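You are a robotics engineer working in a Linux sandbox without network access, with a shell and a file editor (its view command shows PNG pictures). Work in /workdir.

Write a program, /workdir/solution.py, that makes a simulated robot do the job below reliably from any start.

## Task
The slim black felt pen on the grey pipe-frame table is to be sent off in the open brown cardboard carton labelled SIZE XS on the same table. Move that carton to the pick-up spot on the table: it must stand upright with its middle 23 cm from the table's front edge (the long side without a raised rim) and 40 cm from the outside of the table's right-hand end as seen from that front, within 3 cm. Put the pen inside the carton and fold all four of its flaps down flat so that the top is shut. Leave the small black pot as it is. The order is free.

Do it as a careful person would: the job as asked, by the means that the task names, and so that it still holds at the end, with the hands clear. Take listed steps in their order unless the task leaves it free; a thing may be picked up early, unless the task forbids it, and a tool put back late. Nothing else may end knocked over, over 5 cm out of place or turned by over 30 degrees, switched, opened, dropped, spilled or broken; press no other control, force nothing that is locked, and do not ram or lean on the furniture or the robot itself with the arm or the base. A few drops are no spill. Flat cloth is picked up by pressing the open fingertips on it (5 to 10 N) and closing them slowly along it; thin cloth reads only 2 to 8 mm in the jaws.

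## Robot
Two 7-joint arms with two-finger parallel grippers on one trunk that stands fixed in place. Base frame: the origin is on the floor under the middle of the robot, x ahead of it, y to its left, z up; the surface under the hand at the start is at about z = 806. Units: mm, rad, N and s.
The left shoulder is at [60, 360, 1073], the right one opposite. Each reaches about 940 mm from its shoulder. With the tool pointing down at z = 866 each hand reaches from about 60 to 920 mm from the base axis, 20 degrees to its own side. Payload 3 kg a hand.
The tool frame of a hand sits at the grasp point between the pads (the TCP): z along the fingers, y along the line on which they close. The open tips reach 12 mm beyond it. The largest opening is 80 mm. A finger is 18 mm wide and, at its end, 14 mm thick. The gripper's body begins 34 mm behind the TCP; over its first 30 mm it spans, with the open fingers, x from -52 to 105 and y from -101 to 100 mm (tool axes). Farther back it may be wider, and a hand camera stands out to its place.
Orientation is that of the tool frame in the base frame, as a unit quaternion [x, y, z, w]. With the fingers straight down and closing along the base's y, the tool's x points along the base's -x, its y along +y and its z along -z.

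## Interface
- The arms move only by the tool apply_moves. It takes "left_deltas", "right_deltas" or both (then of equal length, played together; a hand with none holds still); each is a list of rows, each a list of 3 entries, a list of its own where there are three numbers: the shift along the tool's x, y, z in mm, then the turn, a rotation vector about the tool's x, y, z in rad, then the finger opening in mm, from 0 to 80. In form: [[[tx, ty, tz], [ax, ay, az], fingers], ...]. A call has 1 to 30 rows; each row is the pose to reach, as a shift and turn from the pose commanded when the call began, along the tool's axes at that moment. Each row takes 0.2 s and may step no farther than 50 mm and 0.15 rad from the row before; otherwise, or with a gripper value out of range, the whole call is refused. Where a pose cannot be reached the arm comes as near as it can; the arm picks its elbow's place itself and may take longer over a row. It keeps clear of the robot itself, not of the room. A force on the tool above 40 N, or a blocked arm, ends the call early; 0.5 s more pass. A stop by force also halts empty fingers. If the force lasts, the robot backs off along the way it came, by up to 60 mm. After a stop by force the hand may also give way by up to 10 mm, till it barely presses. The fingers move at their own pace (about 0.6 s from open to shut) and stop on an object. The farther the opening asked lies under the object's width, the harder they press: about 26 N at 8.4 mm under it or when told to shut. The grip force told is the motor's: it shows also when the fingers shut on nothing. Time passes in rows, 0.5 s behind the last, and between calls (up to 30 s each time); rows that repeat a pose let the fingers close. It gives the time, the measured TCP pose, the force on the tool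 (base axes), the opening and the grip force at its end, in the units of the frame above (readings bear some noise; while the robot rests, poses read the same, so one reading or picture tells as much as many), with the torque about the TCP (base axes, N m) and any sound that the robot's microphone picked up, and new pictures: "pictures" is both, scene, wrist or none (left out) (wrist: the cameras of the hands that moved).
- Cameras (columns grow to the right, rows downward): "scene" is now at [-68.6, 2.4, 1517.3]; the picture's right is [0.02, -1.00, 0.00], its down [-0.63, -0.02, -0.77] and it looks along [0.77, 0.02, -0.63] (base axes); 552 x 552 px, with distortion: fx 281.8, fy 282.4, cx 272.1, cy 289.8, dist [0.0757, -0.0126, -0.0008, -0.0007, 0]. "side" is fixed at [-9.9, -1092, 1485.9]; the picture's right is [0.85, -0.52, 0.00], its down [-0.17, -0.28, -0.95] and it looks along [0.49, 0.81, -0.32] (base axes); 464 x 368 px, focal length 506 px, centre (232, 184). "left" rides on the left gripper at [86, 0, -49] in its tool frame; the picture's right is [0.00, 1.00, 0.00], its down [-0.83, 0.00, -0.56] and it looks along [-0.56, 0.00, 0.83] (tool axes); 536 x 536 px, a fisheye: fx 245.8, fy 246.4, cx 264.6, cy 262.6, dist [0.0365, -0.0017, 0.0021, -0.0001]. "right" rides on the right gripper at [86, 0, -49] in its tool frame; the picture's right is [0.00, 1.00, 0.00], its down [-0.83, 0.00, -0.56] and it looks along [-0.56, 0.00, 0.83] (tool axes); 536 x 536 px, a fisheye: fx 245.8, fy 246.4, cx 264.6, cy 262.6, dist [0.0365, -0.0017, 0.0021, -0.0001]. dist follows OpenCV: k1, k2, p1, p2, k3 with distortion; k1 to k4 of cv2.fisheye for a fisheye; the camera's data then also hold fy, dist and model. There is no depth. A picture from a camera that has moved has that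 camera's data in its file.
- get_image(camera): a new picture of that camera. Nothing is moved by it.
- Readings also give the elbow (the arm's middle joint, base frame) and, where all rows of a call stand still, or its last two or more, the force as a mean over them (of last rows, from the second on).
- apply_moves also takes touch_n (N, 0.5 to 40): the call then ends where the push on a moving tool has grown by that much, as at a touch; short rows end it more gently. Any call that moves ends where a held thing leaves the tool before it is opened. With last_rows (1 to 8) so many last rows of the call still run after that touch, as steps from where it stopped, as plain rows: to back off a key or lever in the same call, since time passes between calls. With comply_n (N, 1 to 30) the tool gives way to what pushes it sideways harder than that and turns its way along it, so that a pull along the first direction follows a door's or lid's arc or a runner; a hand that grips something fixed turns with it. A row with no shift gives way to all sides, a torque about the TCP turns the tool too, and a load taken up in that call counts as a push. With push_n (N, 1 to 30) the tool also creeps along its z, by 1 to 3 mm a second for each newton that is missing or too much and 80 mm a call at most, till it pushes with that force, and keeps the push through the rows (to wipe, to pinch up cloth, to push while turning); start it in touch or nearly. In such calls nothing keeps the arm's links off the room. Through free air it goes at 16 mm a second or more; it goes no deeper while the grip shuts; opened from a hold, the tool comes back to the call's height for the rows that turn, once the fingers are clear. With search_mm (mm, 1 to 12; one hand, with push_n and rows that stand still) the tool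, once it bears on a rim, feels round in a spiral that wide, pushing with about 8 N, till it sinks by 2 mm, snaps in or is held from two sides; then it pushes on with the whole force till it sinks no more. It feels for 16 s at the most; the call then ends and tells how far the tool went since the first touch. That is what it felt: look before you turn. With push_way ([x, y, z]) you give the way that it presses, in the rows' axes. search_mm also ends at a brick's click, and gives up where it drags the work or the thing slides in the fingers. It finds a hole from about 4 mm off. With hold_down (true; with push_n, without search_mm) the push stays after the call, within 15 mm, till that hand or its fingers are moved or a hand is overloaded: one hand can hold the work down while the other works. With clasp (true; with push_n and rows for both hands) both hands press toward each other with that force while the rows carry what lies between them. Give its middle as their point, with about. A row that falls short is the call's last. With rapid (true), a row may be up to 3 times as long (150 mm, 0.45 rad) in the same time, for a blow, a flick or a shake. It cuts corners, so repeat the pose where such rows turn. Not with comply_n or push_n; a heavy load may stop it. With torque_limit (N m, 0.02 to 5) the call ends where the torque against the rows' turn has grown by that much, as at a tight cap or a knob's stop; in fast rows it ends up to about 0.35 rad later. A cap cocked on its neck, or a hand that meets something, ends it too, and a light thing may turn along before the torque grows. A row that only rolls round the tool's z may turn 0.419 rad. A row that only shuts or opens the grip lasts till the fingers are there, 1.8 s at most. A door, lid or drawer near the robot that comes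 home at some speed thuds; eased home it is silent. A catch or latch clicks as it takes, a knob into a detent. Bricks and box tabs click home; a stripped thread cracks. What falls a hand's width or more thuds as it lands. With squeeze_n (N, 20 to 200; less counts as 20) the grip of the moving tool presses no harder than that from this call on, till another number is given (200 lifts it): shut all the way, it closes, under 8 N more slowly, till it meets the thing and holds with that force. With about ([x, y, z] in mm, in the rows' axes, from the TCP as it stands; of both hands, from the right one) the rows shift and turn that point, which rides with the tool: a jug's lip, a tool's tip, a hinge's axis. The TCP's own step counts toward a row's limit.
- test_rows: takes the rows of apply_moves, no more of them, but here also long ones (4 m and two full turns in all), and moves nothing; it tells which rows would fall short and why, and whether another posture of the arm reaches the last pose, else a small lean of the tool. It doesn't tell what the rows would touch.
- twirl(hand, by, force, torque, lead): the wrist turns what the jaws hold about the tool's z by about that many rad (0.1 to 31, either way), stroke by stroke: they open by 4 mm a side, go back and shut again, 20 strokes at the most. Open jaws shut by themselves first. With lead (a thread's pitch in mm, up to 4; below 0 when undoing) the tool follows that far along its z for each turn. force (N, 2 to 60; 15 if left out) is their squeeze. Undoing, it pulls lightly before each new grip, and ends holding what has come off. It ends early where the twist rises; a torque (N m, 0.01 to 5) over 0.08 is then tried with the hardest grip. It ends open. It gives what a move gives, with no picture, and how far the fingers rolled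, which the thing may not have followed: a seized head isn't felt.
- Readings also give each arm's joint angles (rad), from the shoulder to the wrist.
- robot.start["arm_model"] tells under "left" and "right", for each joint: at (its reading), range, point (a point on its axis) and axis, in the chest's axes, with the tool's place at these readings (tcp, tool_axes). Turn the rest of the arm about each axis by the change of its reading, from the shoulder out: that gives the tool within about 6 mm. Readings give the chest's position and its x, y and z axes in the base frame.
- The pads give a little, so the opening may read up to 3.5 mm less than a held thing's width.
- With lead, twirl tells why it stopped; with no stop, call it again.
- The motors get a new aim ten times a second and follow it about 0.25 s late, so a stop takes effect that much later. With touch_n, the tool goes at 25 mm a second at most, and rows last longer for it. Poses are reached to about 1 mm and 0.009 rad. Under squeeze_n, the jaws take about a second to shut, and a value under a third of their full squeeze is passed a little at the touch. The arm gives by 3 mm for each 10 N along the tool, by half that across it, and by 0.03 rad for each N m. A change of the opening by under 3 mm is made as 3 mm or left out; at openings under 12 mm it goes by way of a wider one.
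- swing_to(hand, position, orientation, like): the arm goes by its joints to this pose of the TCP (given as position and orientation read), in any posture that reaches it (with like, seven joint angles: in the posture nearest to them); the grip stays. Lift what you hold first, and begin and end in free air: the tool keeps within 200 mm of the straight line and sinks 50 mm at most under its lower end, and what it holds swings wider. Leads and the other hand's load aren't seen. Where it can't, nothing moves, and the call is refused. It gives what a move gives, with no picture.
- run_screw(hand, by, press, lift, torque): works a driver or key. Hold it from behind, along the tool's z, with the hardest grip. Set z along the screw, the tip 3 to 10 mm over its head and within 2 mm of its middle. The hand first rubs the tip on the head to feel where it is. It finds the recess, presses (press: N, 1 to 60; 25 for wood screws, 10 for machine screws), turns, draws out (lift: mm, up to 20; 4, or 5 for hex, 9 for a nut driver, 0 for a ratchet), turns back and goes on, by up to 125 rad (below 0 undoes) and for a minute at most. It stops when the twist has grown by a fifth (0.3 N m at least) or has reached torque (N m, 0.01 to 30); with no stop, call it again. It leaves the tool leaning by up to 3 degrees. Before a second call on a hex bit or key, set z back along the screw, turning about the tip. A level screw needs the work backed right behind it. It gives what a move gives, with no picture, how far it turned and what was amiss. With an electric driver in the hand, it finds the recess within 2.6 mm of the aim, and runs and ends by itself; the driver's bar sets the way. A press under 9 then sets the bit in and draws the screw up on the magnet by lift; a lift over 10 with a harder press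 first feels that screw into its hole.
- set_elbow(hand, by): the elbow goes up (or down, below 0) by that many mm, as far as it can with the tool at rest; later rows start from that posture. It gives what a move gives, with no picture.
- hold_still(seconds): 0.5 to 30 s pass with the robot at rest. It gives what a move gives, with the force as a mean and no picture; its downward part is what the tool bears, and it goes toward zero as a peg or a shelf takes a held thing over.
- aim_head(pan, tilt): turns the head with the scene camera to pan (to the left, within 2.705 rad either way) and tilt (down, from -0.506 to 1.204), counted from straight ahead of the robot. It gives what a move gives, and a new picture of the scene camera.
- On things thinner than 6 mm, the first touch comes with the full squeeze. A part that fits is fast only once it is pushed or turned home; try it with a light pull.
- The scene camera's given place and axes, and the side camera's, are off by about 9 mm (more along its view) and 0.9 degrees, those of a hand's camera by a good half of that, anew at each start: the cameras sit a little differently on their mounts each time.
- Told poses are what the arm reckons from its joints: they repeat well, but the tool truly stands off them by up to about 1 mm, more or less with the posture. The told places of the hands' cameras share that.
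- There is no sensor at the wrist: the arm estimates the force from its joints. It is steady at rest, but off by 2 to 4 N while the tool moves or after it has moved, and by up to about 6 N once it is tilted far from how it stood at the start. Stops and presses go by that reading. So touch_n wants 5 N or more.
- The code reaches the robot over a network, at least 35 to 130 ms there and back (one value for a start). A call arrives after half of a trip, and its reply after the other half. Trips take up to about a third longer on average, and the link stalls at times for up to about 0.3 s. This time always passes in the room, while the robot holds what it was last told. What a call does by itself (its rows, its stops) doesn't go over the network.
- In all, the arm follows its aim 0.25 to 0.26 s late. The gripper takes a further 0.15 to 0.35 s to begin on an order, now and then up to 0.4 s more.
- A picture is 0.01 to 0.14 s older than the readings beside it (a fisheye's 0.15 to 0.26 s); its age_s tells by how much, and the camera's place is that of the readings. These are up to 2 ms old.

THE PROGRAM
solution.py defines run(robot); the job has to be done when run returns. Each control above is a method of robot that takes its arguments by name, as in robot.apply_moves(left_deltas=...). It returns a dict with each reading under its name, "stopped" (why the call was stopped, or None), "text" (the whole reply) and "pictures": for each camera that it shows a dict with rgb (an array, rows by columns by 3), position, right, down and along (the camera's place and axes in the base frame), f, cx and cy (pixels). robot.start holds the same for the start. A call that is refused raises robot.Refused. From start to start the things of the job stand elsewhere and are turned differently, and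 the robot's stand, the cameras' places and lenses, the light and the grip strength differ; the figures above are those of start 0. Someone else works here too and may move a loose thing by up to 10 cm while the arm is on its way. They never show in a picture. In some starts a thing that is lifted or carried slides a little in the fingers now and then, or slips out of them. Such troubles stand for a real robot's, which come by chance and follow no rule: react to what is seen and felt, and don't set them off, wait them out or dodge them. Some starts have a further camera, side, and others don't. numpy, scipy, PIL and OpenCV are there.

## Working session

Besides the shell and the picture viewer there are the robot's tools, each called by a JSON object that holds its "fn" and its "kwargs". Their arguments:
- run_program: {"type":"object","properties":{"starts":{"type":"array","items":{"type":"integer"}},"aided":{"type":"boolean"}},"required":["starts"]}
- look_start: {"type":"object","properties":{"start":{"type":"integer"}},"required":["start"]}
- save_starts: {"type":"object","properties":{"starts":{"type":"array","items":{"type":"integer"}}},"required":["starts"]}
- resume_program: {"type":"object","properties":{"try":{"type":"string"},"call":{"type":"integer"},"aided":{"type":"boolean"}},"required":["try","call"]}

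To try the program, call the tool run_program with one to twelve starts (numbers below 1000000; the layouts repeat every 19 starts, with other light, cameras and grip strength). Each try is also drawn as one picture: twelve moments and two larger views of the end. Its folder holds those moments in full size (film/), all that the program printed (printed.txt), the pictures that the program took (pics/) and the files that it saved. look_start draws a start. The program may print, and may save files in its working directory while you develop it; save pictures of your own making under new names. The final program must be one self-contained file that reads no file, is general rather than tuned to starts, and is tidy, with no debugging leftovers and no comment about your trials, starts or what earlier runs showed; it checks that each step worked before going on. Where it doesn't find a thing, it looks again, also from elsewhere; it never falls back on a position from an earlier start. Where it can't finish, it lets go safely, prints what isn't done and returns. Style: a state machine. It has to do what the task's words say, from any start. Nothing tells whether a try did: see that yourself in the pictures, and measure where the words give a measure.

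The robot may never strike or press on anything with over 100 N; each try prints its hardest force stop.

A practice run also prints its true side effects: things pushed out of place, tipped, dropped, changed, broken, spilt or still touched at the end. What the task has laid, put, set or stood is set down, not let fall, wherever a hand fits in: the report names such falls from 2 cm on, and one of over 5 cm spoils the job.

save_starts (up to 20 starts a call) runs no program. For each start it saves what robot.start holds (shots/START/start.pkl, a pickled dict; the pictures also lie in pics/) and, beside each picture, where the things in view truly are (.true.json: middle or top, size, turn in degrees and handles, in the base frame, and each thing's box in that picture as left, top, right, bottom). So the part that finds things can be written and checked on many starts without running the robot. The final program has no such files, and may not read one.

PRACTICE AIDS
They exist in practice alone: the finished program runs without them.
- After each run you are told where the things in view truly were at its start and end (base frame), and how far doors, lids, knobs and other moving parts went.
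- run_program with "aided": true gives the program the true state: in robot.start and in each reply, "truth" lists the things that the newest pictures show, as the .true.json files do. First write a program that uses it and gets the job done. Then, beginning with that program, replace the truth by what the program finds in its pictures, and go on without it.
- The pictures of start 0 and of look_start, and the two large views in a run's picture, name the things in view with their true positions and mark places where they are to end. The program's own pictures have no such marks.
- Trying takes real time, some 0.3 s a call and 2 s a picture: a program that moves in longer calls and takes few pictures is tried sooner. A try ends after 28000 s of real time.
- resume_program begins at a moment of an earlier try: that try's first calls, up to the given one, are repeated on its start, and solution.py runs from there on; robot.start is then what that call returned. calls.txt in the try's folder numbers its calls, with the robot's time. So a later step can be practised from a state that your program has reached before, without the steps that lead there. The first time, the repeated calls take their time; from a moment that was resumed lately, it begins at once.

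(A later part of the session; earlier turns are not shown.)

```bash
cd /workdir && cat src/e_job.py
```

```text
# ---------------------------------------------------------------- the job

class Job:
    """A state machine: each state is a method that returns the next one.

    Every action ends in `survey`, which looks at the result; `choose` then picks what is still
    to be done, so a step that did not work, or that somebody undid, is simply done again.
    """
    TRIES = {"survey": 80, "choose": 90, "look_around": 9, "make_room": 6}
    LOOKOUTS = np.array([[590.0, 180.0, 1230.0], [430.0, 500.0, 1200.0], [660.0, 330.0, 1200.0]])

    def __init__(self, robot):
        self.robot, self.arms, self.sight = robot, Arms(robot), Sight()
        self.visits = collections.Counter()
        self.views = []
        self.carton = self.pen = self.pot = self.grasp = None
        self.pen_hand, self.goal = "left", PICK_UP_SPOT
        self.laid = self.packed = False
        self.shut = set()

    def run(self):
        state = self.survey
        while state:
            self.visits[state.__name__] += 1
            if self.visits[state.__name__] > self.TRIES.get(state.__name__, 16):
                state = self.give_up
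            try:
                state = state()
            except self.robot.Refused as refusal:
                state = None if state == self.give_up else self.retry(f"a call was refused: {refusal}")
        self.report()

    # ------------------------------------------------------------ helpers

    def retry(self, trouble):
        print(f"Looking again, as {trouble}.")
        return self.survey

    def take(self, cameras):
        return [self.sight.view(camera, self.robot.get_image(camera=camera)["pictures"][camera])
                for camera in cameras]

    def look(self):
        """Find the carton with all cameras. False if it does not show."""
        self.views = self.take(CAMERAS)
        carton = self.sight.find(self.views, self.shut)
        self.carton = carton or self.carton
        return carton is not None

    def carton_stayed(self):
        return not has_moved(*self.take(["scene"]), self.carton)

    def carton_at(self, spot):
        """The carton as it would stand on a spot of the table."""
        table = self.sight.table
        return replace(self.carton, pose=np.array([*to_base(table, spot)[:2], table[2]]))

    def distance_to(self, spot):
        return np.linalg.norm((self.carton.pose - self.carton_at(spot).pose)[:2])

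    def plan(self, carton):
        return plan_grasp(self.pen, obstacles(self.sight.table, carton, self.pot), self.arms.pose(self.pen_hand).axes)

    def sweep(self, fold, start):
        """Swing a flap from that angle until it is nearly shut."""
        hand, pose = fold.hand, self.carton.pose
        ready = fold.hook(pose, start, away=18, back=45)
        arc = [fold.hook(pose, angle) for angle in np.linspace(start, 25, int((start - 25) / 7) + 2)]
        return (self.arms.move(**{hand: [ready.at_height(max(ready.place[2], OVER_FLAPS)), ready]})
                and self.carton_stayed()
                and self.arms.move(step=15, **{hand: [fold.hook(pose, start, away=18)] + arc}))

    def lifted(self):
        """The hand with the pen, raised over all that is in its way: beside the carton, only the rim."""
        here = self.arms.pose(self.pen_hand)
        beside = SIDE[self.pen_hand] * to_frame(self.carton.pose, here.place)[1] > HALF_LENGTH + 80
        return here.at_height(max(here.place[2], TABLE_Z + RIM_HEIGHT + 35 if beside else OVER_FLAPS))

    def set_pen_down(self, pose):
        """Lower the pen onto the level surface that `pose` would hold it on, and let go once it rests."""
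        hand, arms = self.pen_hand, self.arms
        arms.move(step=20, touch=12, **{hand: [pose.raised(20)]})
        for touch in (6, 12):
            if not arms.holds_pen(hand) or arms.pose(hand).place[2] > pose.place[2] + 70:
                return False
            arms.feel_down(hand, pose.place[2] - 6, touch)
            if arms.pose(hand).place[2] < pose.place[2] + 6:
                arms.grip(hand, OPEN / 2, rise=1)
                return True
        return False

    # ------------------------------------------------------------ states: looking and choosing

    def survey(self):
        self.arms.park()
        if not self.look():
            return self.look_around
        self.shut &= {flap.name for flap, angle in zip(FLAPS, self.carton.angles) if angle < 20}
        if not self.packed:
            pot = find_pot(self.views, self.sight.table, self.carton)
            self.pot = self.pot if pot is None else pot
        return self.choose

    def look_around(self):
        print("Looking from elsewhere.")
        self.arms.withdraw(self.LOOKOUTS[(self.visits["look_around"] - 1) % len(self.LOOKOUTS)])
        self.arms.reading = self.robot.aim_head(pan=0.0, tilt=0.75)
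        return self.choose if self.look() else self.look_around

    def choose(self):
        misplaced = self.distance_to(self.goal) > 12
        if self.arms.holds_pen(self.pen_hand):
            return self.lay_pen_clear if misplaced else self.carry_pen
        if misplaced and not self.shut:
            return self.move_carton
        if not self.packed:
            self.pen = find_pen(self.views, self.sight.table, self.carton)
            if self.pen is None:
                if self.visits["look_around"] >= len(self.LOOKOUTS):
                    self.goal = WAITING_SPOT  # the carton may be hiding it
                return self.look_around
            if not self.carton.covers(self.pen.centre):
                return self.reach_pen
            if not self.laid:
                print("The pen has fallen into the carton.")
            self.packed, self.goal = True, PICK_UP_SPOT
            return self.choose
        if len(self.shut) < len(FLAPS):
            return self.fold_flap
        return self.move_carton if self.distance_to(PICK_UP_SPOT) > 16 else None

    # ------------------------------------------------------------ states: the carton

    def move_carton(self):
        """Slide the carton between both hands: from inside while it is open, else from outside.

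        If one hand cannot reach it, the other one first draws it toward that hand's side.
        """
        free, firm = (195.0, 169.5) if self.shut else (120.0, 144.5)
        hands, wall, goal = list(SIDE), None, self.carton_at(self.goal).pose
        for hand, side in SIDE.items():
            ahead, aside = at_end_wall(hand, self.carton.pose, firm, 0).place[:2] * [1, side] - SHOULDER
            if np.hypot(ahead, aside) > CLASP_REACH and not self.shut:
                lacking = abs(aside) - np.sqrt(max(CLASP_REACH ** 2 - ahead ** 2, 0))
                hands, wall = [other for other in SIDE if other != hand], side
                goal = self.carton.pose + [0, side * (lacking + 25), 0]

        def move(stages, **how):
            return self.arms.move(**how, **{hand: [at_end_wall(hand, *stage, wall) for stage in stages]
                                            for hand in hands})

        self.arms.opening.update(dict.fromkeys(hands, OPEN))
        if not move([(self.carton.pose, max(free, 135), OVER_FLAPS - TABLE_Z)]):
            return self.retry("the hands did not get over the carton")
        before = self.carton.pose
        if self.look() and np.abs(self.carton.pose - before).max() > 15:
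            return self.retry("the carton is not where it was")
        for height in (CARTON_HEIGHT + 45, CLASP_HEIGHT):
            if not move([(self.carton.pose, free, height)], step=10, touch=10):
                return self.retry("the hands met something at the carton")
            if not self.carton_stayed():
                return self.retry("the carton is not where it was")
        start = self.carton.pose
        take_hold = [(start, spread, CLASP_HEIGHT) for spread in np.linspace(free, firm, 5)[1:]]
        slide = [(start + (goal - start) * (1 - np.cos(phase)) / 2, firm, CLASP_HEIGHT)
                 for phase in np.linspace(0, np.pi, 23)[1:]]
        let_go = [(goal, spread, CLASP_HEIGHT) for spread in np.linspace(firm, free, 4)]
        if not move(take_hold + slide + let_go):
            return self.retry("the carton did not slide freely")
        move([(goal, max(free, 135), OVER_FLAPS - TABLE_Z)], step=30)
        return self.survey

    def fold_flap(self):
        fold, angle = next((fold, angle) for fold, angle in zip(FOLDS, self.carton.angles)
                           if fold.flap.name not in self.shut)
        hand, arms, flat = fold.hand, self.arms, fold.press(self.carton.pose)
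        if angle > 30:
            if not self.sweep(fold, angle):
                return self.retry(f"the hand did not get the {fold.flap.name} flap over")
            way = [replace(arms.pose(hand).raised(15), opening=0.0)]
        else:
            way = [flat.at_height(OVER_FLAPS)]
        if not arms.move(step=15, **{hand: way + [flat.raised(65), flat.raised(9)]}):
            return self.retry(f"the hand did not get down to the {fold.flap.name} flap")
        touched = arms.feel_down(hand, flat.place[2] - 8)
        if touched is None or touched > flat.place[2] + 5:
            return self.retry(f"the {fold.flap.name} flap was not felt to lie flat")
        self.shut.add(fold.flap.name)
        return self.survey

    # ------------------------------------------------------------ states: the pen

    def reach_pen(self):
        """Come down over the pen, looking at it again on the way."""
        self.pen_hand = hand = "left" if to_frame(self.carton.pose, self.pen.centre)[1] > 0 else "right"
        self.grasp = self.plan(self.carton)
        if self.grasp is None:
            return self.make_room
        self.arms.move(**{hand: [self.grasp.at_height(OVER_FLAPS)]})
        for rise, touch in ((130, None), (45, 10)):
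            if not self.arms.move(step=25, touch=touch, **{hand: [self.grasp.raised(rise)]}):
                return self.retry("the hand did not get over the pen")
            pen = find_pen(self.take([hand]), self.sight.table, self.carton, near=self.pen.centre)
            if pen is None or pen.differs(self.pen, 20, 12):
                return self.retry("the pen is not where it was")
            self.pen = pen
            grasp = self.plan(self.carton)
            if grasp is None or np.linalg.norm(grasp.turn_to(self.grasp)) > 0.5:
                grasp = self.grasp
            self.grasp = grasp
        return self.pick_pen

    def make_room(self):
        """Have the carton wait at the side if it stands in the way to the pen."""
        if self.plan(self.carton_at(WAITING_SPOT)) is None:
            return self.retry("there is no room for the hand at the pen")
        self.goal = WAITING_SPOT
        return self.move_carton

    def pick_pen(self):
        hand, arms = self.pen_hand, self.arms
        arms.move(step=4, touch=8, **{hand: [self.grasp.raised(30), self.grasp]})
        if arms.pose(hand).place[2] > self.grasp.place[2] + 4:
            return self.retry("the hand met something over the pen")
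        arms.grip(hand, 0.0)
        if not arms.holds_pen(hand):
            arms.grip(hand, OPEN)
            return self.retry("the fingers missed the pen")
        return self.carry_pen

    def carry_pen(self):
        """Bring the pen beside the carton, low over the table, and then up to the height of its top."""
        if self.goal is WAITING_SPOT:
            return self.lay_pen_clear
        hand, side, pose, lifted = self.pen_hand, SIDE[self.pen_hand], self.carton.pose, self.lifted()
        flap, angle = FLAPS[side < 0], self.carton.angles[int(side < 0)]
        top = max(CARTON_HEIGHT, flap.hinge_height + flap.length * flap.direction(angle)[2])
        gate = carton_pose(pose, [12, side * 400, top + 55], PEN_LEAN)
        below = gate.at_height(lifted.place[2])
        self.arms.move(step=20, **{hand: [lifted, replace(below, axes=lifted.axes), below, gate]})
        if not self.arms.holds_pen(hand):
            return self.retry("the pen slipped out of the fingers")
        if np.linalg.norm(self.arms.pose(hand).place - gate.place) > 12 or not self.carton_stayed():
            return self.retry("the way into the carton has changed")
        return self.place_pen

    def lay_pen_clear(self):
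        """Lay the pen on the clearest part of the table: it takes both hands to bring the carton back."""
        table, lifted = self.sight.table, self.lifted()
        cartons = self.carton, self.carton_at(PICK_UP_SPOT)
        points = np.concatenate([obstacles(table, carton, self.pot) for carton in cartons])
        places = to_base(table, grid(np.arange(175, 301, 25), np.arange(150, 1001, 25), [GRASP_HEIGHT]))
        rest = Pose(max(places, key=lambda place: np.hypot(*(points - place).T[:2]).min()), self.grasp.axes)
        if not (self.arms.move(step=20, **{self.pen_hand: [lifted, rest.at_height(lifted.place[2])]})
                and self.set_pen_down(rest)):
            return self.retry("the pen was not laid clear of the carton")
        self.goal = PICK_UP_SPOT
        return self.survey

    def place_pen(self):
        hand, arms = self.pen_hand, self.arms
        rest = carton_pose(self.carton.pose, [12, 38 * SIDE[hand], CARTON_FLOOR + GRASP_HEIGHT], PEN_LEAN)
        if not arms.move(step=20, **{hand: [rest.at_height(arms.pose(hand).place[2])]}) or not self.carton_stayed():
            return self.retry("the pen did not get over the carton")
        arms.reading = self.robot.set_elbow(hand=hand, by=100)  # keeps the forearm off the front flap
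        self.laid = self.set_pen_down(rest)
        if not self.laid:
            return self.retry("the pen was not set down on the carton's floor")
        arms.move(step=25, **{hand: [rest.raised(40), replace(rest.raised(250), opening=OPEN)]})
        pen = find_pen(self.take([hand]), self.sight.table, self.carton)
        self.packed = pen is not None and bool(self.carton.covers(pen.centre))
        return self.survey

    # ------------------------------------------------------------ the end

    def give_up(self):
        """Put the pen back if it is still held, and take the hands away."""
        hand = self.pen_hand
        if self.arms.holds_pen(hand):
            self.arms.withdraw()
            back = replace(self.grasp, opening=None)
            self.arms.move(**{hand: [back.at_height(OVER_FLAPS)]})
            self.set_pen_down(back)
        self.arms.park()

    def report(self):
        missing = [] if self.packed else ["the pen is not in the carton"]
        missing += [f"the {flap.name} flap is not shut" for flap in FLAPS if flap.name not in self.shut]
        if self.carton is None:
            missing.append("the carton was not found")
        elif (off := self.distance_to(PICK_UP_SPOT)) > 25:
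            missing.append(f"the carton is {off:.0f} mm from the pick-up spot")
        print("Not done: " + "; ".join(missing) + "." if missing else
              f"Done: the shut carton with the pen stands {off:.0f} mm from the pick-up spot.")


def run(robot):
    Job(robot).run()
```

```bash
cd /workdir && cat src/a_head.py src/b_see.py src/c_pen.py
```

```text
"""Pack the felt pen into the carton, stand the carton on the pick-up spot and shut it.

Units are mm and degrees, and places are in the robot's base frame unless said otherwise.
The table and the carton are found by fitting models of their edges to the pictures of the
head camera and both hand cameras; the pen is found as a dark bar on the table top.
"""
import collections
import functools
import itertools
from dataclasses import dataclass, field, replace

import cv2
import numpy as np
from scipy.ndimage import maximum_filter
from scipy.spatial.transform import Rotation

UP = np.array([0.0, 0.0, 1.0])
CAMERAS = ("scene", "left", "right")
SIDE = {"left": 1, "right": -1}

# The table. Its frame lies at the outside of its front right corner: x to the back, y to the left.
TABLE_Z = 806.0
TABLE_LENGTH = 1148.0
RIM_FRONT, RIM_BACK, RIM_RIGHT, RIM_LEFT = 17.0, 469.0, 19.0, 1130.0
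RIM_THICKNESS, RIM_HEIGHT = 12.5, 87.0
TRAY_EDGE, PIPE_EDGE = (19.5, 0.0), (3.0, -26.0)  # x and z of the two edges that show at the front
PICK_UP_SPOT = np.array([230.0, 400.0, 0.0])
WAITING_SPOT = np.array([180.0, 210.0, 0.0])  # for the carton, while the pen is taken from next to it

# The carton. Its frame lies in the middle of its foot: x across it, y along it.
HALF_DEPTH, HALF_LENGTH, CARTON_HEIGHT = 121.0, 159.0, 216.0
CARTON_FLOOR = 6.0

PEN_LENGTH, PEN_RADIUS = 130.0, 6.5
POT_RADIUS, POT_HEIGHT = 32.0, 46.0


def turn(axis, degrees):
    return Rotation.from_euler(axis, degrees, degrees=True).as_matrix()


def unit(vectors):
    return vectors / (np.linalg.norm(vectors, axis=-1, keepdims=True) + 1e-9)


def grid(*axes):
    return np.array(list(itertools.product(*axes)), float)


def to_base(pose, points):
    """Points of a frame standing on the table at pose (x, y, yaw), or at many poses."""
    pose, points = np.asarray(pose, float), np.asarray(points, float)
    if pose.ndim > 1:
        pose = pose[:, None, :]
    cos, sin = np.cos(np.radians(pose[..., 2])), np.sin(np.radians(pose[..., 2]))
    x = pose[..., 0] + cos * points[..., 0] - sin * points[..., 1]
    y = pose[..., 1] + sin * points[..., 0] + cos * points[..., 1]
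    return np.stack([x, y, np.broadcast_to(points[..., 2] + TABLE_Z, x.shape)], -1)


def to_frame(pose, points):
    return (np.asarray(points, float) - [pose[0], pose[1], TABLE_Z]) @ turn("z", pose[2])


# ---------------------------------------------------------------- shapes of the things

@dataclass(frozen=True)
class Flap:
    """A flap in the carton's frame. Its angle is 0 when shut and 90 when upright."""
    name: str
    outward: tuple
    hinge_distance: float
    hinge_height: float
    length: float
    half_width: float
    widest_angle: float

    @property
    def hinge(self):
        return self.hinge_distance * np.array(self.outward) + self.hinge_height * UP

    @property
    def axis(self):
        return np.cross(UP, self.outward)

    def direction(self, angle):
        """From the hinge to the free edge. At angle + 90 this is the outer face's normal."""
        angle = np.radians(angle)
        return np.sin(angle) * UP - np.cos(angle) * np.array(self.outward)

    def panel(self, angle):
        side = self.half_width * self.axis
        return self.hinge - side, 2 * side, self.length * self.direction(angle)


FLAPS = (Flap("left", (0, 1, 0), 158.0, 215.0, 118.0, 115.0, 210.0),
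         Flap("right", (0, -1, 0), 158.0, 215.0, 118.0, 115.0, 210.0),
         Flap("back", (1, 0, 0), 122.0, 217.0, 119.5, 159.5, 150.0),
         Flap("front", (-1, 0, 0), 122.0, 217.0, 119.5, 159.5, 150.0))


@dataclass
class Carton:
    pose: np.ndarray
    angles: np.ndarray = field(default_factory=lambda: np.full(4, np.nan))

    def panels(self):
        """Walls and known flaps, each as a corner and two sides, in the carton's frame."""
        corners = np.array([[1, 1, 0], [1, -1, 0], [-1, -1, 0], [-1, 1, 0]]) * [HALF_DEPTH, HALF_LENGTH, 0]
        walls = [(a, b - a, CARTON_HEIGHT * UP) for a, b in zip(corners, np.roll(corners, 1, 0))]
        return walls + [flap.panel(a) for flap, a in zip(FLAPS, self.angles) if np.isfinite(a)]

    def outline(self, spacing):
        parts = [flap_outline(flap, a, spacing) for flap, a in zip(FLAPS, self.angles) if np.isfinite(a)]
        return [np.concatenate(part) for part in zip(box_outline(spacing), *parts)]

    def covers(self, points):
        return (np.abs(to_frame(self.pose, points)[..., :2]) < [HALF_DEPTH, HALF_LENGTH]).all(-1)

    def hides(self, eye, points):
        """Which of the points cannot be seen from the eye for the carton."""
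        eye = to_frame(self.pose, eye)
        rays = to_frame(self.pose, points) - eye
        hidden = np.zeros(rays.shape[:-1], bool)
        for corner, u, v in self.panels():
            normal = np.cross(u, v)
            share = (corner - eye) @ normal / (rays @ normal + 1e-9)
            hit = eye + share[..., None] * rays - corner
            inside = (np.abs(hit @ u / (u @ u) - 0.5) < 0.5) & (np.abs(hit @ v / (v @ v) - 0.5) < 0.5)
            hidden |= inside & (share > 0) & (share < 0.985)
        return hidden

    def distance(self, points):
        points = to_frame(self.pose, points)
        gaps = []
        for corner, u, v in self.panels():
            rest = points - corner
            for side in (u, v):
                rest = rest - np.clip(rest @ side / (side @ side), 0, 1)[..., None] * side
            gaps.append(np.linalg.norm(rest, axis=-1))
        return np.min(gaps, 0)


def along_edges(edges, spacing):
    """Sample points on straight edges, with the edges' directions."""
    points, directions = [], []
    for start, end in np.asarray(edges, float):
        count = max(2, round(np.linalg.norm(end - start) / spacing + 0.01))
        points.append(start + np.outer((np.arange(count) + 0.5) / count, end - start))
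        directions.append(np.tile(unit(end - start), (count, 1)))
    return np.concatenate(points), np.concatenate(directions)


@functools.lru_cache(maxsize=None)
def table_outline(spacing):
    """The edges of the rim's top, the tray's front and the front pipe. Each has its bright side on its right."""
    outer = np.array([(RIM_FRONT, RIM_LEFT, RIM_HEIGHT), (RIM_BACK, RIM_LEFT, RIM_HEIGHT),
                      (RIM_BACK, RIM_RIGHT, RIM_HEIGHT), (RIM_FRONT, RIM_RIGHT, RIM_HEIGHT)])
    inner = outer + RIM_THICKNESS * np.array([(0, -1, 0), (-1, -1, 0), (-1, 1, 0), (0, 1, 0)])
    fronts = [((x, 90, z), (x, TABLE_LENGTH - 90, z)) for x, z in (TRAY_EDGE, PIPE_EDGE)]
    return along_edges([*zip(outer, outer[1:]), *zip(inner[1:], inner), *fronts], spacing)


@functools.lru_cache(maxsize=None)
def box_outline(spacing):
    edges = []
    for corner, u, v in Carton(np.zeros(3)).panels():
        edges += [(corner, corner + u), (corner, corner + v), (corner + v, corner + u + v)]
    return along_edges(edges, spacing)


def flap_outline(flap, angle, spacing):
    corner, u, v = flap.panel(angle)
    return along_edges([(corner, corner + v), (corner + v, corner + u + v), (corner + u + v, corner + u)], spacing)


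# ---------------------------------------------------------------- pictures

class View:
    """A picture with its camera. `mount` corrects the camera's told place (mm) and turn (degrees)."""

    def __init__(self, camera, picture, mounts):
        self.camera, self.picture = camera, picture
        self.unknowns = 6 * CAMERAS.index(camera) + np.arange(6)
        self.mount = mounts[self.unknowns]
        rgb = cv2.GaussianBlur(np.asarray(picture["rgb"], np.float32), (0, 0), 0.7)
        red, green, blue = np.log(rgb + 12.0).transpose(2, 0, 1)
        self.light, self.red = np.log(rgb.mean(2) + 12.0), np.ascontiguousarray(red)
        self.brown = 2.5 * np.log(rgb[..., 0] + 5.0) - 1.5 * np.log(rgb[..., 2] + 5.0)
        self.colours = np.dstack([self.light, 2.0 * (red - green), green - blue])
        self.usable = np.ones(self.light.shape, np.float32)
        if picture.get("model") == "fisheye":
            rows, columns = np.indices(self.light.shape)
            x, y = (columns - picture["cx"]) / picture["f"], (rows - picture["cy"]) / picture["f"]
            fingers = (y > 0.28) & (np.abs(x) > 0.33) & (np.abs(x) < 0.45 + 0.8 * y)
            self.usable[(np.hypot(x, y) > 1.1) | (y > 0.62) | fingers] = 0
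        redness = cv2.GaussianBlur(red - green, (0, 0), 1.2)
        grey = np.percentile(redness[self.usable > 0], 20)
        self.card = np.clip((redness - grey - 0.07) / 0.08, 0, 1).astype(np.float32)

    def frame(self):
        axes = np.array([self.picture[k] for k in ("right", "down", "along")], float).T
        eye = np.asarray(self.picture["position"], float) + axes @ self.mount[:3]
        return eye, axes @ Rotation.from_rotvec(self.mount[3:], degrees=True).as_matrix()

    @property
    def eye(self):
        return self.frame()[0]

    def project(self, points):
        eye, axes = self.frame()
        x, y, z = np.moveaxis((points - eye) @ axes, -1, 0)
        picture = self.picture
        k = list(picture.get("dist", [0.0] * 5))
        if picture.get("model") == "fisheye":
            radius = np.hypot(x, y) + 1e-9
            angle = np.arctan2(radius, z)
            scale = angle * np.polyval(k[3::-1] + [1.0], angle * angle) / radius
            u, v = x * scale, y * scale
        else:
            x, y = x / np.maximum(z, 1.0), y / np.maximum(z, 1.0)
            square = np.minimum(x * x + y * y, 4.0)
            scale = np.polyval([k[4], k[1], k[0], 1.0], square)
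            u = x * scale + 2 * k[2] * x * y + k[3] * (square + 2 * x * x)
            v = y * scale + 2 * k[3] * x * y + k[2] * (square + 2 * y * y)
        return np.stack([picture["f"] * u + picture["cx"], picture.get("fy", picture["f"]) * v + picture["cy"]], -1)

    def project_edges(self, pose, points, directions):
        """The pixels of edge points and the normals there; the normals point to the edge's right."""
        pixels = self.project(to_base(pose, points))
        ahead = unit(self.project(to_base(pose, points + directions)) - pixels)
        return pixels, np.stack([-ahead[..., 1], ahead[..., 0]], -1)

    @staticmethod
    def read(image, pixels):
        """Image values at pixels of any shape; zero outside the picture."""
        flat = pixels.reshape(-1, 2).astype(np.float32)
        block = np.resize(flat, (len(flat) // 1024 + 1, 1024, 2))
        values = cv2.remap(image, block, None, cv2.INTER_LINEAR).reshape(-1, *image.shape[2:])
        return values[:len(flat)].reshape(*pixels.shape[:-1], *image.shape[2:])

    def sees(self, pixels):
        return self.read(self.usable, pixels) > 0.99

    def contrast(self, pixels, normals, reach, of_card):
        """How well, from 0 to 1, the picture shows an edge of the carton or of the bright table."""
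        inner, outer = pixels + reach * normals, pixels - reach * normals
        seen = self.sees(inner) & self.sees(outer)
        if of_card:
            step = np.linalg.norm(self.read(self.colours, inner) - self.read(self.colours, outer), axis=-1)
            fits = np.maximum(self.read(self.card, inner), self.read(self.card, outer))
        else:
            step = self.read(self.light, inner) - self.read(self.light, outer)
            fits = 1 - np.maximum(self.read(self.card, inner + 2 * normals), self.read(self.card, outer - 2 * normals))
        return np.clip((step - 0.04) / 0.3, 0, 1) * fits * seen

    def align(self, pixels, normals, slopes, of_card):
        """Shift an outline as a whole onto the picture's edges. A column of `slopes` is a likely shift."""
        offsets = np.arange(-20, 20.01, 0.5)
        lines = pixels[:, None] + offsets[:, None] * normals[:, None]
        profiles = self.contrast(lines, normals[:, None], 1.5, of_card)
        ways, sizes, _ = np.linalg.svd(slopes, full_matrices=False)
        random, best = np.random.default_rng(0), np.zeros((1, len(sizes)))
        for spread in (1.3, 0.5, 0.25, 0.12):
            trials = np.concatenate([best] + [start + spread * random.normal(size=(3000 // len(best), len(sizes)))
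                                              for start in best])
            shifts = trials * sizes @ ways.T
            meets = profiles[np.arange(len(pixels)), np.searchsorted(offsets[:-1] + 0.25, shifts)].sum(1)
            order = np.argsort(0.5 * (trials ** 2).sum(1) - meets)
            best = trials[order[:10]]
        return pixels + shifts[order[0]][:, None] * normals

    def trace(self, pixels, normals, window, of_card):
        """Look along the normals for the edges; gives their pixels and how clear they are."""
        offsets = np.arange(-window, window + 0.01, 0.5)
        ahead = np.stack([normals[:, 1], -normals[:, 0]], -1)
        line = pixels[:, None] + offsets[:, None] * normals[:, None]
        strip = line[None] + np.array([-2.0, 0.0, 2.0])[:, None, None, None] * ahead[:, None]
        inner, outer = (self.read(self.colours, strip + side * normals[:, None]).mean(0) for side in (1, -1))
        step = np.linalg.norm(inner - outer, axis=-1) if of_card else (inner - outer)[..., 0]
        before, middle, after = step[:, :-2], step[:, 1:-1], step[:, 2:]
        merit = np.sqrt(np.clip(middle, 0, None)) * np.exp(-0.5 * (offsets[1:-1] / window) ** 2)
        merit *= (middle >= before) & (middle > after)
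        best = np.arange(len(pixels)), merit.argmax(1)
        bend = np.minimum(before[best] - 2 * middle[best] + after[best], -1e-6)
        offset = offsets[1:-1][best[1]] + np.clip(0.25 * (before[best] - after[best]) / bend, -0.25, 0.25)
        found = pixels + offset[:, None] * normals
        return found, self.contrast(found, normals, 1.5, of_card) * (merit[best] > 0)


# ---------------------------------------------------------------- the table and the carton

def search_table(views):
    """The best pose on a grid. Each camera may disagree with it by as much as its mount can be off."""
    points, directions = table_outline(50)
    axes = np.arange(220, 560, 10), np.arange(-750, -200, 10), np.arange(-12, 13, 2)
    poses, score = grid(*axes), 0
    for view in views:
        fits = np.concatenate([view.contrast(*view.project_edges(part, points, directions), 2.5, False).sum(1)
                               for part in np.array_split(poses, 8)]).reshape([len(axis) for axis in axes])
        score += 0.3 * fits + maximum_filter(fits, (5, 5, 3) if view.camera == "scene" else (3, 3, 1))
    return poses[score.argmax()]


def card_share(views, points):
    """The share of carton colour among the sightings of the points (last axis but one)."""
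    card = seen = 0
    for view in views:
        pixels = view.project(points)
        sees = view.sees(pixels)
        card, seen = card + (view.read(view.card, pixels) * sees).sum(-1), seen + sees.sum(-1)
    return card / np.maximum(seen, points.shape[-2])


def search_carton(views, table):
    """The best pose among those on the table where the box is filled with carton colour."""
    inside = grid([-105, 0, 105], [-145, 0, 145], [15, 200])
    points, directions = box_outline(40)
    places = to_base(table, grid(np.arange(70, 360, 12), np.arange(140, TABLE_LENGTH - 130, 12), [0]))
    poses = np.concatenate([places * [1, 1, 0] + yaw * UP for yaw in np.arange(-88, 89, 8.0)])
    filled = card_share(views, to_base(poses, inside))
    keep = np.argsort(-filled)[:4000]

    def score(poses):
        edges = sum(view.contrast(*view.project_edges(poses, points, directions), 3.0, True).mean(1) for view in views)
        return edges / len(views) + 0.5 * card_share(views, to_base(poses, inside))

    poses = poses[keep][np.argsort(-score(poses[keep]))[:8]]
    poses = (poses[:, None] + grid([-6, 0, 6], [-6, 0, 6], [-4, -2, 0, 2, 4])).reshape(-1, 3)
    return poses[score(poses).argmax()]


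def search_flap(views, carton, index, felt_shut):
    """The angle that fits a flap best. It takes clear evidence to overrule what is expected of it."""
    flap = FLAPS[index]
    others = replace(carton, angles=np.where(np.arange(4) == index, np.nan, carton.angles))
    angles = np.arange(0.0, 240.0, 2.0)
    points, directions = map(np.array, zip(*(flap_outline(flap, angle, 20) for angle in angles)))
    face = np.array([corner + grid([0.1, 0.5, 0.9], [0.5, 0.85]) @ [u, v] for corner, u, v in map(flap.panel, angles)])
    places = to_base(carton.pose, points)
    own = others.distance(places) > 15
    clear = seen = 0
    for view in views:
        pixels, normals = view.project_edges(carton.pose, points, directions)
        shows = own & view.sees(pixels) & ~others.hides(view.eye, places)
        clear = clear + (view.contrast(pixels, normals, 3.0, True) * shows).sum(1)
        seen = seen + shows.sum(1)
    score = clear / (seen + 10) * card_share(views, to_base(carton.pose, face)) ** 2
    if felt_shut:
        score *= (angles > 20) & (angles < flap.widest_angle) & (score > 0.5)
    else:
        score *= np.interp(angles, [40, 80], [0.5, 1.0])
    return angles[score.argmax()]


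def has_moved(view, carton):
    """Whether the carton's outline fits the picture clearly better at another place nearby."""
    points, directions = carton.outline(25)
    shows = ~carton.hides(view.eye, to_base(carton.pose, points))
    shifts = grid(np.arange(-108, 109, 4), np.arange(-108, 109, 4), [0])
    pixels, normals = view.project_edges(carton.pose + shifts, points[shows], directions[shows])
    score = view.contrast(pixels, normals, 1.5, True).sum(1)
    near = np.linalg.norm(shifts, axis=1) < 13
    return score[~near].max() > 1.05 * score[near].max()


@dataclass
class Fit:
    """The unknowns, how well they are known, and the shares of the table's and the carton's edges that agree."""
    state: np.ndarray
    information: np.ndarray
    shares: np.ndarray


class Sight:
    """Keeps what is known of the cameras' mounts and the table, and finds the carton anew at each look.

    The unknowns of a fit are the three mounts (0:18), the table's pose (18:21), the carton's
    pose (21:24) and its flap angles (24:28). The first 21 are carried from look to look.
    """
    KEPT = 21
    MOUNT_ERROR = [6, 6, 12, 0.6, 0.6, 0.6] + [3.5, 3.5, 8, 0.35, 0.35, 0.35] * 2
    GUESS_ERROR = np.array(MOUNT_ERROR + [6, 6, 0.7] + [6, 6, 1.5] + [2] * 4)
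    DRIFT = np.array([0.7, 0.7, 0.7, 0.05, 0.05, 0.05] * 3 + [1.0, 1.0, 0.1])
    PIXEL_ERROR = 2.0

    def __init__(self):
        self.known = np.zeros(self.KEPT)
        self.doubt = np.diag(np.square(self.MOUNT_ERROR + [100, 100, 10]))
        self.table = None

    def view(self, camera, picture):
        return View(camera, picture, self.known)

    def find(self, views, shut):
        """The carton, or None if it or the table does not show. `shut` names flaps felt to be shut."""
        guess = self.fit_table(views) if self.table is None else self.known
        fits = [self.fit(views, shut, guess, 0.5)]
        while len(fits) < 3 and fits[-1].shares.min() < 0.6:
            fits.append(self.fit(views, shut, fits[-1].state[:self.KEPT], 1.0))
        best = max(fits, key=lambda fit: fit.shares.sum())
        if best.shares[1] < 0.4 or (self.table is None and best.shares[0] < 0.4):
            return None
        self.known, self.table = best.state[:self.KEPT], best.state[18:21]
        self.doubt = np.linalg.inv(best.information)[:self.KEPT, :self.KEPT] + np.diag(self.DRIFT ** 2)
        for view in views:
            view.mount = self.known[view.unknowns]
        return Carton(best.state[21:24], best.state[24:])

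    def fit_table(self, views):
        """A first guess of the mounts and the table, while nothing is known of the carton.

        The two edges at the table's front look alike, so shifts by the gap between them are tried too.
        """
        self.known[18:] = search_table(views)
        fits = []
        for shift in (0, 20, -20):
            state = np.concatenate([self.known[:18], self.known[18:] + [shift, 0, 0], np.full(7, np.nan)])
            for slack in (1.0, 0.0, 1.0):
                state = self.refine(views, state, 3, slack).state
            fits.append(self.refine(views, state, 3))
        return max(fits, key=lambda fit: fit.shares[0]).state[:self.KEPT]

    def fit(self, views, shut, guess, slack):
        """Search for the carton and its flaps, and fit everything. `slack` scales the guess's likely error."""
        for view in views:
            view.mount = guess[view.unknowns]
        carton = Carton(search_carton(views, guess[18:]))
        carton.angles[[flap.name in shut for flap in FLAPS]] = 0.0
        state = np.concatenate([guess, carton.pose, carton.angles])
        for leeway in (slack, slack / 2):
            state = self.refine(views, state, 3, leeway).state
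            state = self.refine(views, state, 3).state
            for index, flap in enumerate(FLAPS):
                state[24 + index] = search_flap(views, Carton(state[21:24], state[24:]), index, flap.name in shut)
        for window in (4, 3):
            state = self.refine(views, state, window).state
        return self.refine(views, state, 2.5)

    @staticmethod
    def edges(view, state):
        """The pixels, normals and places of the table's and the carton's edge points."""
        view.mount = state[view.unknowns]
        carton = Carton(state[21:24], state[24:])
        models = ((state[18:21], table_outline(25)), (carton.pose, carton.outline(20)))
        return [(*view.project_edges(pose, *outline), to_base(pose, outline[0]))
                for pose, outline in models if np.isfinite(pose).all()]

    def measure(self, view, state, window, slack):
        """For the edge points in view: how they move with the unknowns, their misses, clearness and owner."""
        carton = Carton(state[21:24], state[24:])
        moved = [self.edges(view, state + 0.01 * step) for step in np.eye(len(state))]
        for of_card, (pixels, normals, places) in enumerate(self.edges(view, state)):
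            shows = view.sees(pixels) & ~carton.hides(view.eye, places)
            if shows.any():
                slopes = np.array([((other[of_card][0] - pixels) * normals).sum(1) / 0.01 for other in moved]).T
                slopes, pixels, normals = slopes[shows], pixels[shows], normals[shows]
                guess = view.align(pixels, normals, slopes * self.GUESS_ERROR * slack, of_card) if slack else pixels
                found, clearness = view.trace(guess, normals, window, of_card)
                yield slopes, ((found - pixels) * normals).sum(1), clearness, np.full(len(pixels), of_card)

    def refine(self, views, state, window, slack=0.0):
        """A robust Gauss-Newton step that draws the model's edges onto those of the pictures."""
        prior = np.diag(np.full(len(state), 1 / 30.0 ** 2))
        prior[:self.KEPT, :self.KEPT] = np.linalg.inv(self.doubt)
        prior[24:, 24:] += np.diag(100.0 * (np.abs(state[24:]) < 1))
        pull = prior[:, :self.KEPT] @ (self.known - state[:self.KEPT])
        parts = [part for view in views for part in self.measure(view, state, window, slack)]
        slopes, misses, weights, owners = map(np.concatenate, zip(*parts))
        step = np.zeros(len(state))
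        for scale in np.geomspace(window / 2 + 8 * slack, 0.7, 8):
            rest = misses - slopes @ step
            weighted = slopes.T * weights / (1 + (rest / scale) ** 2) / self.PIXEL_ERROR ** 2
            information = weighted @ slopes + prior
            step = np.linalg.solve(information, weighted @ misses + pull)
        for view in views:
            view.mount = (state + step)[view.unknowns]
        agree = (np.abs(rest) < 1.2) & (weights > 0.2)
        shares = [agree[owners == owner].sum() / max(60, (owners == owner).sum()) for owner in (0, 1)]
        return Fit(state + step, information, np.array(shares))
# ---------------------------------------------------------------- the pen and the pot

@dataclass
class Pen:
    centre: np.ndarray
    yaw: float

    def differs(self, other, shift, twist):
        return (np.linalg.norm(self.centre - other.centre) > shift
                or abs((self.yaw - other.yaw + 90) % 180 - 90) > twist)


class DarkMap:
    """The table from above: where it shows, and where things darker than their surroundings lie on it.

    On the carton's floor, a black thing differs from a shadow in that it is also less brown.
    """
    CELL = 2.0

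    def __init__(self, views, table, carton, height, widest, witnesses):
        inset = RIM_THICKNESS - 1.5 * (height - PEN_RADIUS)
        xs = np.arange(TRAY_EDGE[0] - widest, RIM_BACK - inset, self.CELL)  # the floor shows wide, unlike a thing
        ys = np.arange(RIM_RIGHT + inset, RIM_LEFT - inset, self.CELL)
        self.places = to_base(table, np.stack(np.meshgrid(xs, ys, [height], indexing="ij"), -1)[:, :, 0])
        inside = carton.covers(self.places)
        self.places[inside] += CARTON_FLOOR * UP
        on_tray = xs[:, None] > TRAY_EDGE[0] + 5
        block = np.ones((int(widest / self.CELL) | 1,) * 2, np.uint8)
        dark = seen = 0
        for view in views:
            pixels = view.project(self.places)
            shows = on_tray & view.sees(pixels) & ~carton.hides(view.eye, self.places)
            on_card, on_table = (cv2.morphologyEx(view.read(image, pixels), cv2.MORPH_BLACKHAT, block)
                                 for image in (view.brown, view.red))
            depth = np.where(inside, on_card / 1.1, on_table / 0.85)
            dark, seen = dark + np.clip(2 * depth - 0.8, 0, 1) * shows, seen + shows
        self.dark = (dark / np.maximum(seen, witnesses)).astype(np.float32)
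        self.seen = (seen > 0).astype(np.float32)

    def offsets(self, reach):
        steps = np.arange(-reach, reach + 1, self.CELL)
        return np.meshgrid(steps, steps, indexing="ij")

    def match(self, shape, around):
        """At each cell, how dark the seen part of a shape is, less how dark it is around the shape."""
        def total(image, weights):
            return cv2.filter2D(image, -1, weights.astype(np.float32), borderType=cv2.BORDER_CONSTANT)
        weights = shape - 0.6 * around * shape.sum() / around.sum()
        return total(self.dark, weights) / np.maximum(total(self.seen, shape), 0.75 * shape.sum())


def find_pen(views, table, carton, near=None):
    """The pen on the table or on the carton's floor, or None. With `near`, only close to that place."""
    chart = DarkMap(views, table, carton, PEN_RADIUS, 40, 1)
    x, y = chart.offsets(90)
    weight = np.where(carton.covers(chart.places), 1.2, 1.0)  # in the carton it shows less well
    if near is not None:
        weight *= np.linalg.norm(chart.places - near, axis=-1) < 30
    best, pen = 0.0, None
    for yaw in np.arange(0.0, 180.0, 5.0):
        cos, sin = np.cos(np.radians(yaw)), np.sin(np.radians(yaw))
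        along, strip = np.abs(x * cos + y * sin), np.abs(y * cos - x * sin) < PEN_RADIUS - 1.5
        score = chart.match(strip & (along < PEN_LENGTH / 2), strip & (np.abs(along - 83) < 7)) * weight
        if score.max() > best:
            best, pen = score.max(), Pen(chart.places.reshape(-1, 3)[score.argmax()], yaw + table[2])
    if best < 0.66:
        return None
    off = np.abs((chart.places - pen.centre) @ turn("z", pen.yaw))
    on_pen = (off[..., 0] < PEN_LENGTH / 2 + 12) & (off[..., 1] < 2 * PEN_RADIUS)
    places, weights = chart.places[on_pen], chart.dark[on_pen]
    axis = np.linalg.eigh(np.cov(places[:, :2].T, aweights=weights))[1][:, 1]
    return Pen(np.average(places, 0, weights), np.degrees(np.arctan2(axis[1], axis[0])))


def find_pot(views, table, carton):
    """The middle of the pot, or None."""
    chart = DarkMap(views, table, carton, POT_HEIGHT / 2, 130, 2)
    radius = np.hypot(*chart.offsets(70))
    score = chart.match(radius < POT_RADIUS, np.abs(radius - 64) < 6) * ~carton.covers(chart.places)
    return chart.places[score > 0.97 * score.max()].mean(0) if score.max() > 0.5 else None
```

```bash
cd /workdir && cat exp/hook.py exp/ids.py exp/stage.py; ls runs/023_start5; cat runs/023_start5/printed.txt | head -40; head -60 runs/023_start5/calls.txt | cut -c1-200
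```

```text
# development log
import pickle as _pk
_log = open("log.txt", "w")
np.set_printoptions(precision=1, suppress=True, linewidth=200)
def _say(*a): print(*a, file=_log, flush=True)
def _wrap(cls, name, after):
    f = getattr(cls, name)
    def g(self, *a, **k):
        r = f(self, *a, **k); after(self, r, *a, **k); return r
    g.__name__ = name; setattr(cls, name, g)
_wrap(Arms, "send", lambda s, r, p, t: _say("   t=%.1f" % s.reading["clock"], r, (s.reading["stopped"] or "")[:90], *[f"{h} {s.pose(h).place} err {s.pose(h).place - p[h][-1].place} F {s.reading[h + '_force']} w {s.reading[h + '_width']} q {np.array(s.reading[h + '_joint angles'])}" for h in p]))
_wrap(Sight, "fit", lambda s, r, *a: setattr(s, "last", r))
_wrap(Sight, "find", lambda s, r, *a: _say("   look", r, np.round(s.last.shares, 2).tolist(), s.table))
_hm = has_moved
def has_moved(*a):
    r = _hm(*a); _say("   moved", r); return r
_fp = find_pen
def find_pen(*a, **k):
    r = _fp(*a, **k); _say("   pen", r); return r
for _n in "survey look_around choose move_carton fold_flap reach_pen make_room pick_pen carry_pen place_pen give_up lay_pen_clear".split():
    if hasattr(Job, _n): _wrap(Job, _n, lambda s, r, _n=_n: _say(_n, "->", getattr(r, "__name__", r)))

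_IDS={0: [476, 93, 1366], 1: [466, 136, 1275], 2: [464, 230, 1347], 3: [474, 103, 1346], 4: [471, 116, 1355], 5: [408, 50, 1362], 6: [503, 153, 1303], 7: [481, 183, 1330], 8: [607, 210, 1284], 9: [408, 312, 1326], 10: [468, 130, 1368], 11: [406, 55, 1370], 12: [525, 104, 1321], 13: [541, 79, 1272], 14: [522, 131, 1341], 15: [473, 109, 1314], 16: [476, 96, 1362], 17: [476, 95, 1358], 18: [520, 129, 1297]}

# development: staged situations
def _stage(job):
    here = np.array(job.robot.start["left_position"])
    s = min(_IDS, key=lambda k: np.linalg.norm(here - _IDS[k]))
    _say("stage", s)
    off = {5: (10, 100, 0), 13: (60, 70, 0), 4: (-40, -90, 0), 18: (0, 100, 0)}
    if s in off:
        job.goal = PICK_UP_SPOT + off[s]
        def place_pen():
            del job.place_pen
            job.goal = PICK_UP_SPOT
            return job.survey
        job.place_pen = place_pen
    put = {12: (250, 572, 0)}
    if put.get(s):
        job.survey(); job.pen = find_pen(job.views, job.sight.table, job.carton)
        while job.reach_pen() != job.pick_pen:
            job.survey(); job.pen = find_pen(job.views, job.sight.table, job.carton)
        job.pick_pen()
        to = Pose(to_base(job.sight.table, [*put[s][:2], GRASP_HEIGHT]), turn("z", put[s][2]) @ PEN_LEAN)
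        job.arms.move(step=20, left=[job.arms.pose("left").raised(110), to.raised(110)])
        job.set_pen_down(to)
def run(robot):
    job = Job(robot); _stage(job); job.run()
calls.txt
film
film.png
log.txt
pics
printed.txt
solution.py
Looking again, as a call was refused: it found no way there; nothing moved.
Looking again, as a call was refused: it found no way there; nothing moved.
Looking again, as a call was refused: it found no way there; nothing moved.
Looking again, as a call was refused: it found no way there; nothing moved.
Looking again, as a call was refused: it found no way there; nothing moved.
Looking again, as a call was refused: it found no way there; nothing moved.
Looking again, as a call was refused: it found no way there; nothing moved.
Looking again, as a call was refused: it found no way there; nothing moved.
Looking again, as a call was refused: it found no way there; nothing moved.
Looking again, as a call was refused: it found no way there; nothing moved.
Looking again, as a call was refused: it found no way there; nothing moved.
Looking again, as a call was refused: it found no way there; nothing moved.
Looking again, as a call was refused: it found no way there; nothing moved.
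Looking again, as a call was refused: it found no way there; nothing moved.
Looking again, as a call was refused: it found no way there; nothing moved.
Looking again, as a call was refused: it found no way there; nothing moved.
Looking again, as a call was refused: it found no way there; nothing moved.
Looking again, as a call was refused: it found no way there; nothing moved.
Looking again, as a call was refused: it found no way there; nothing moved.
Looking again, as a call was refused: it found no way there; nothing moved.
Looking again, as a call was refused: it found no way there; nothing moved.
Looking again, as a call was refused: it found no way there; nothing moved.
Looking again, as a call was refused: it found no way there; nothing moved.
Looking again, as a call was refused: it found no way there; nothing moved.
Looking again, as a call was refused: it found no way there; nothing moved.
Looking again, as a call was refused: it found no way there; nothing moved.
Looking again, as a call was refused: it found no way there; nothing moved.
Looking again, as a call was refused: it found no way there; nothing moved.
Looking again, as a call was refused: it found no way there; nothing moved.
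Looking again, as a call was refused: it found no way there; nothing moved.
Looking again, as a call was refused: it found no way there; nothing moved.
Looking again, as a call was refused: it found no way there; nothing moved.
Looking again, as a call was refused: it found no way there; nothing moved.
Looking again, as a call was refused: it found no way there; nothing moved.
Looking again, as a call was refused: it found no way there; nothing moved.
Looking again, as a call was refused: it found no way there; nothing moved.
Looking again, as a call was refused: it found no way there; nothing moved.
Looking again, as a call was refused: it found no way there; nothing moved.
Looking again, as a call was refused: it found no way there; nothing moved.
Looking again, as a call was refused: it found no way there; nothing moved.
1 2.2 s apply_moves
2 2.2 s get_image
3 2.3 s get_image
4 2.5 s get_image
5 10.4 s apply_moves
6 10.4 s get_image
7 10.5 s get_image
8 10.6 s get_image
9 19.3 s apply_moves
10 19.4 s get_image
11 22.6 s apply_moves
12 22.7 s get_image
13 29.4 s apply_moves
14 31.2 s apply_moves
15 34.7 s apply_moves
16 34.7 s get_image
17 34.8 s get_image
18 34.9 s get_image
19 41.8 s apply_moves
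20 44.3 s apply_moves
21 44.4 s get_image
22 49.0 s apply_moves
23 49.0 s get_image
24 53.0 s apply_moves
25 54.9 s apply_moves
26 61.6 s apply_moves
27 65.2 s apply_moves
28 65.3 s get_image
29 66.6 s apply_moves
30 68.1 s apply_moves
31 69.0 s apply_moves
32 69.8 s apply_moves
33 70.6 s apply_moves
34 71.5 s apply_moves
35 72.4 s apply_moves
36 73.2 s apply_moves
37 74.0 s apply_moves
38 74.9 s apply_moves
39 75.7 s apply_moves
40 76.5 s apply_moves
41 77.4 s apply_moves
42 78.2 s apply_moves
43 79.0 s apply_moves
44 79.8 s apply_moves
45 80.7 s apply_moves
46 81.5 s apply_moves
47 82.3 s apply_moves
48 83.2 s apply_moves
49 84.0 s apply_moves
50 84.8 s apply_moves
51 85.8 s apply_moves
52 86.7 s apply_moves
53 87.5 s apply_moves
54 88.3 s apply_moves
55 89.2 s apply_moves
56 90.0 s apply_moves
57 90.8 s apply_moves
58 91.7 s apply_moves
59 92.5 s apply_moves
60 93.3 s apply_moves
```

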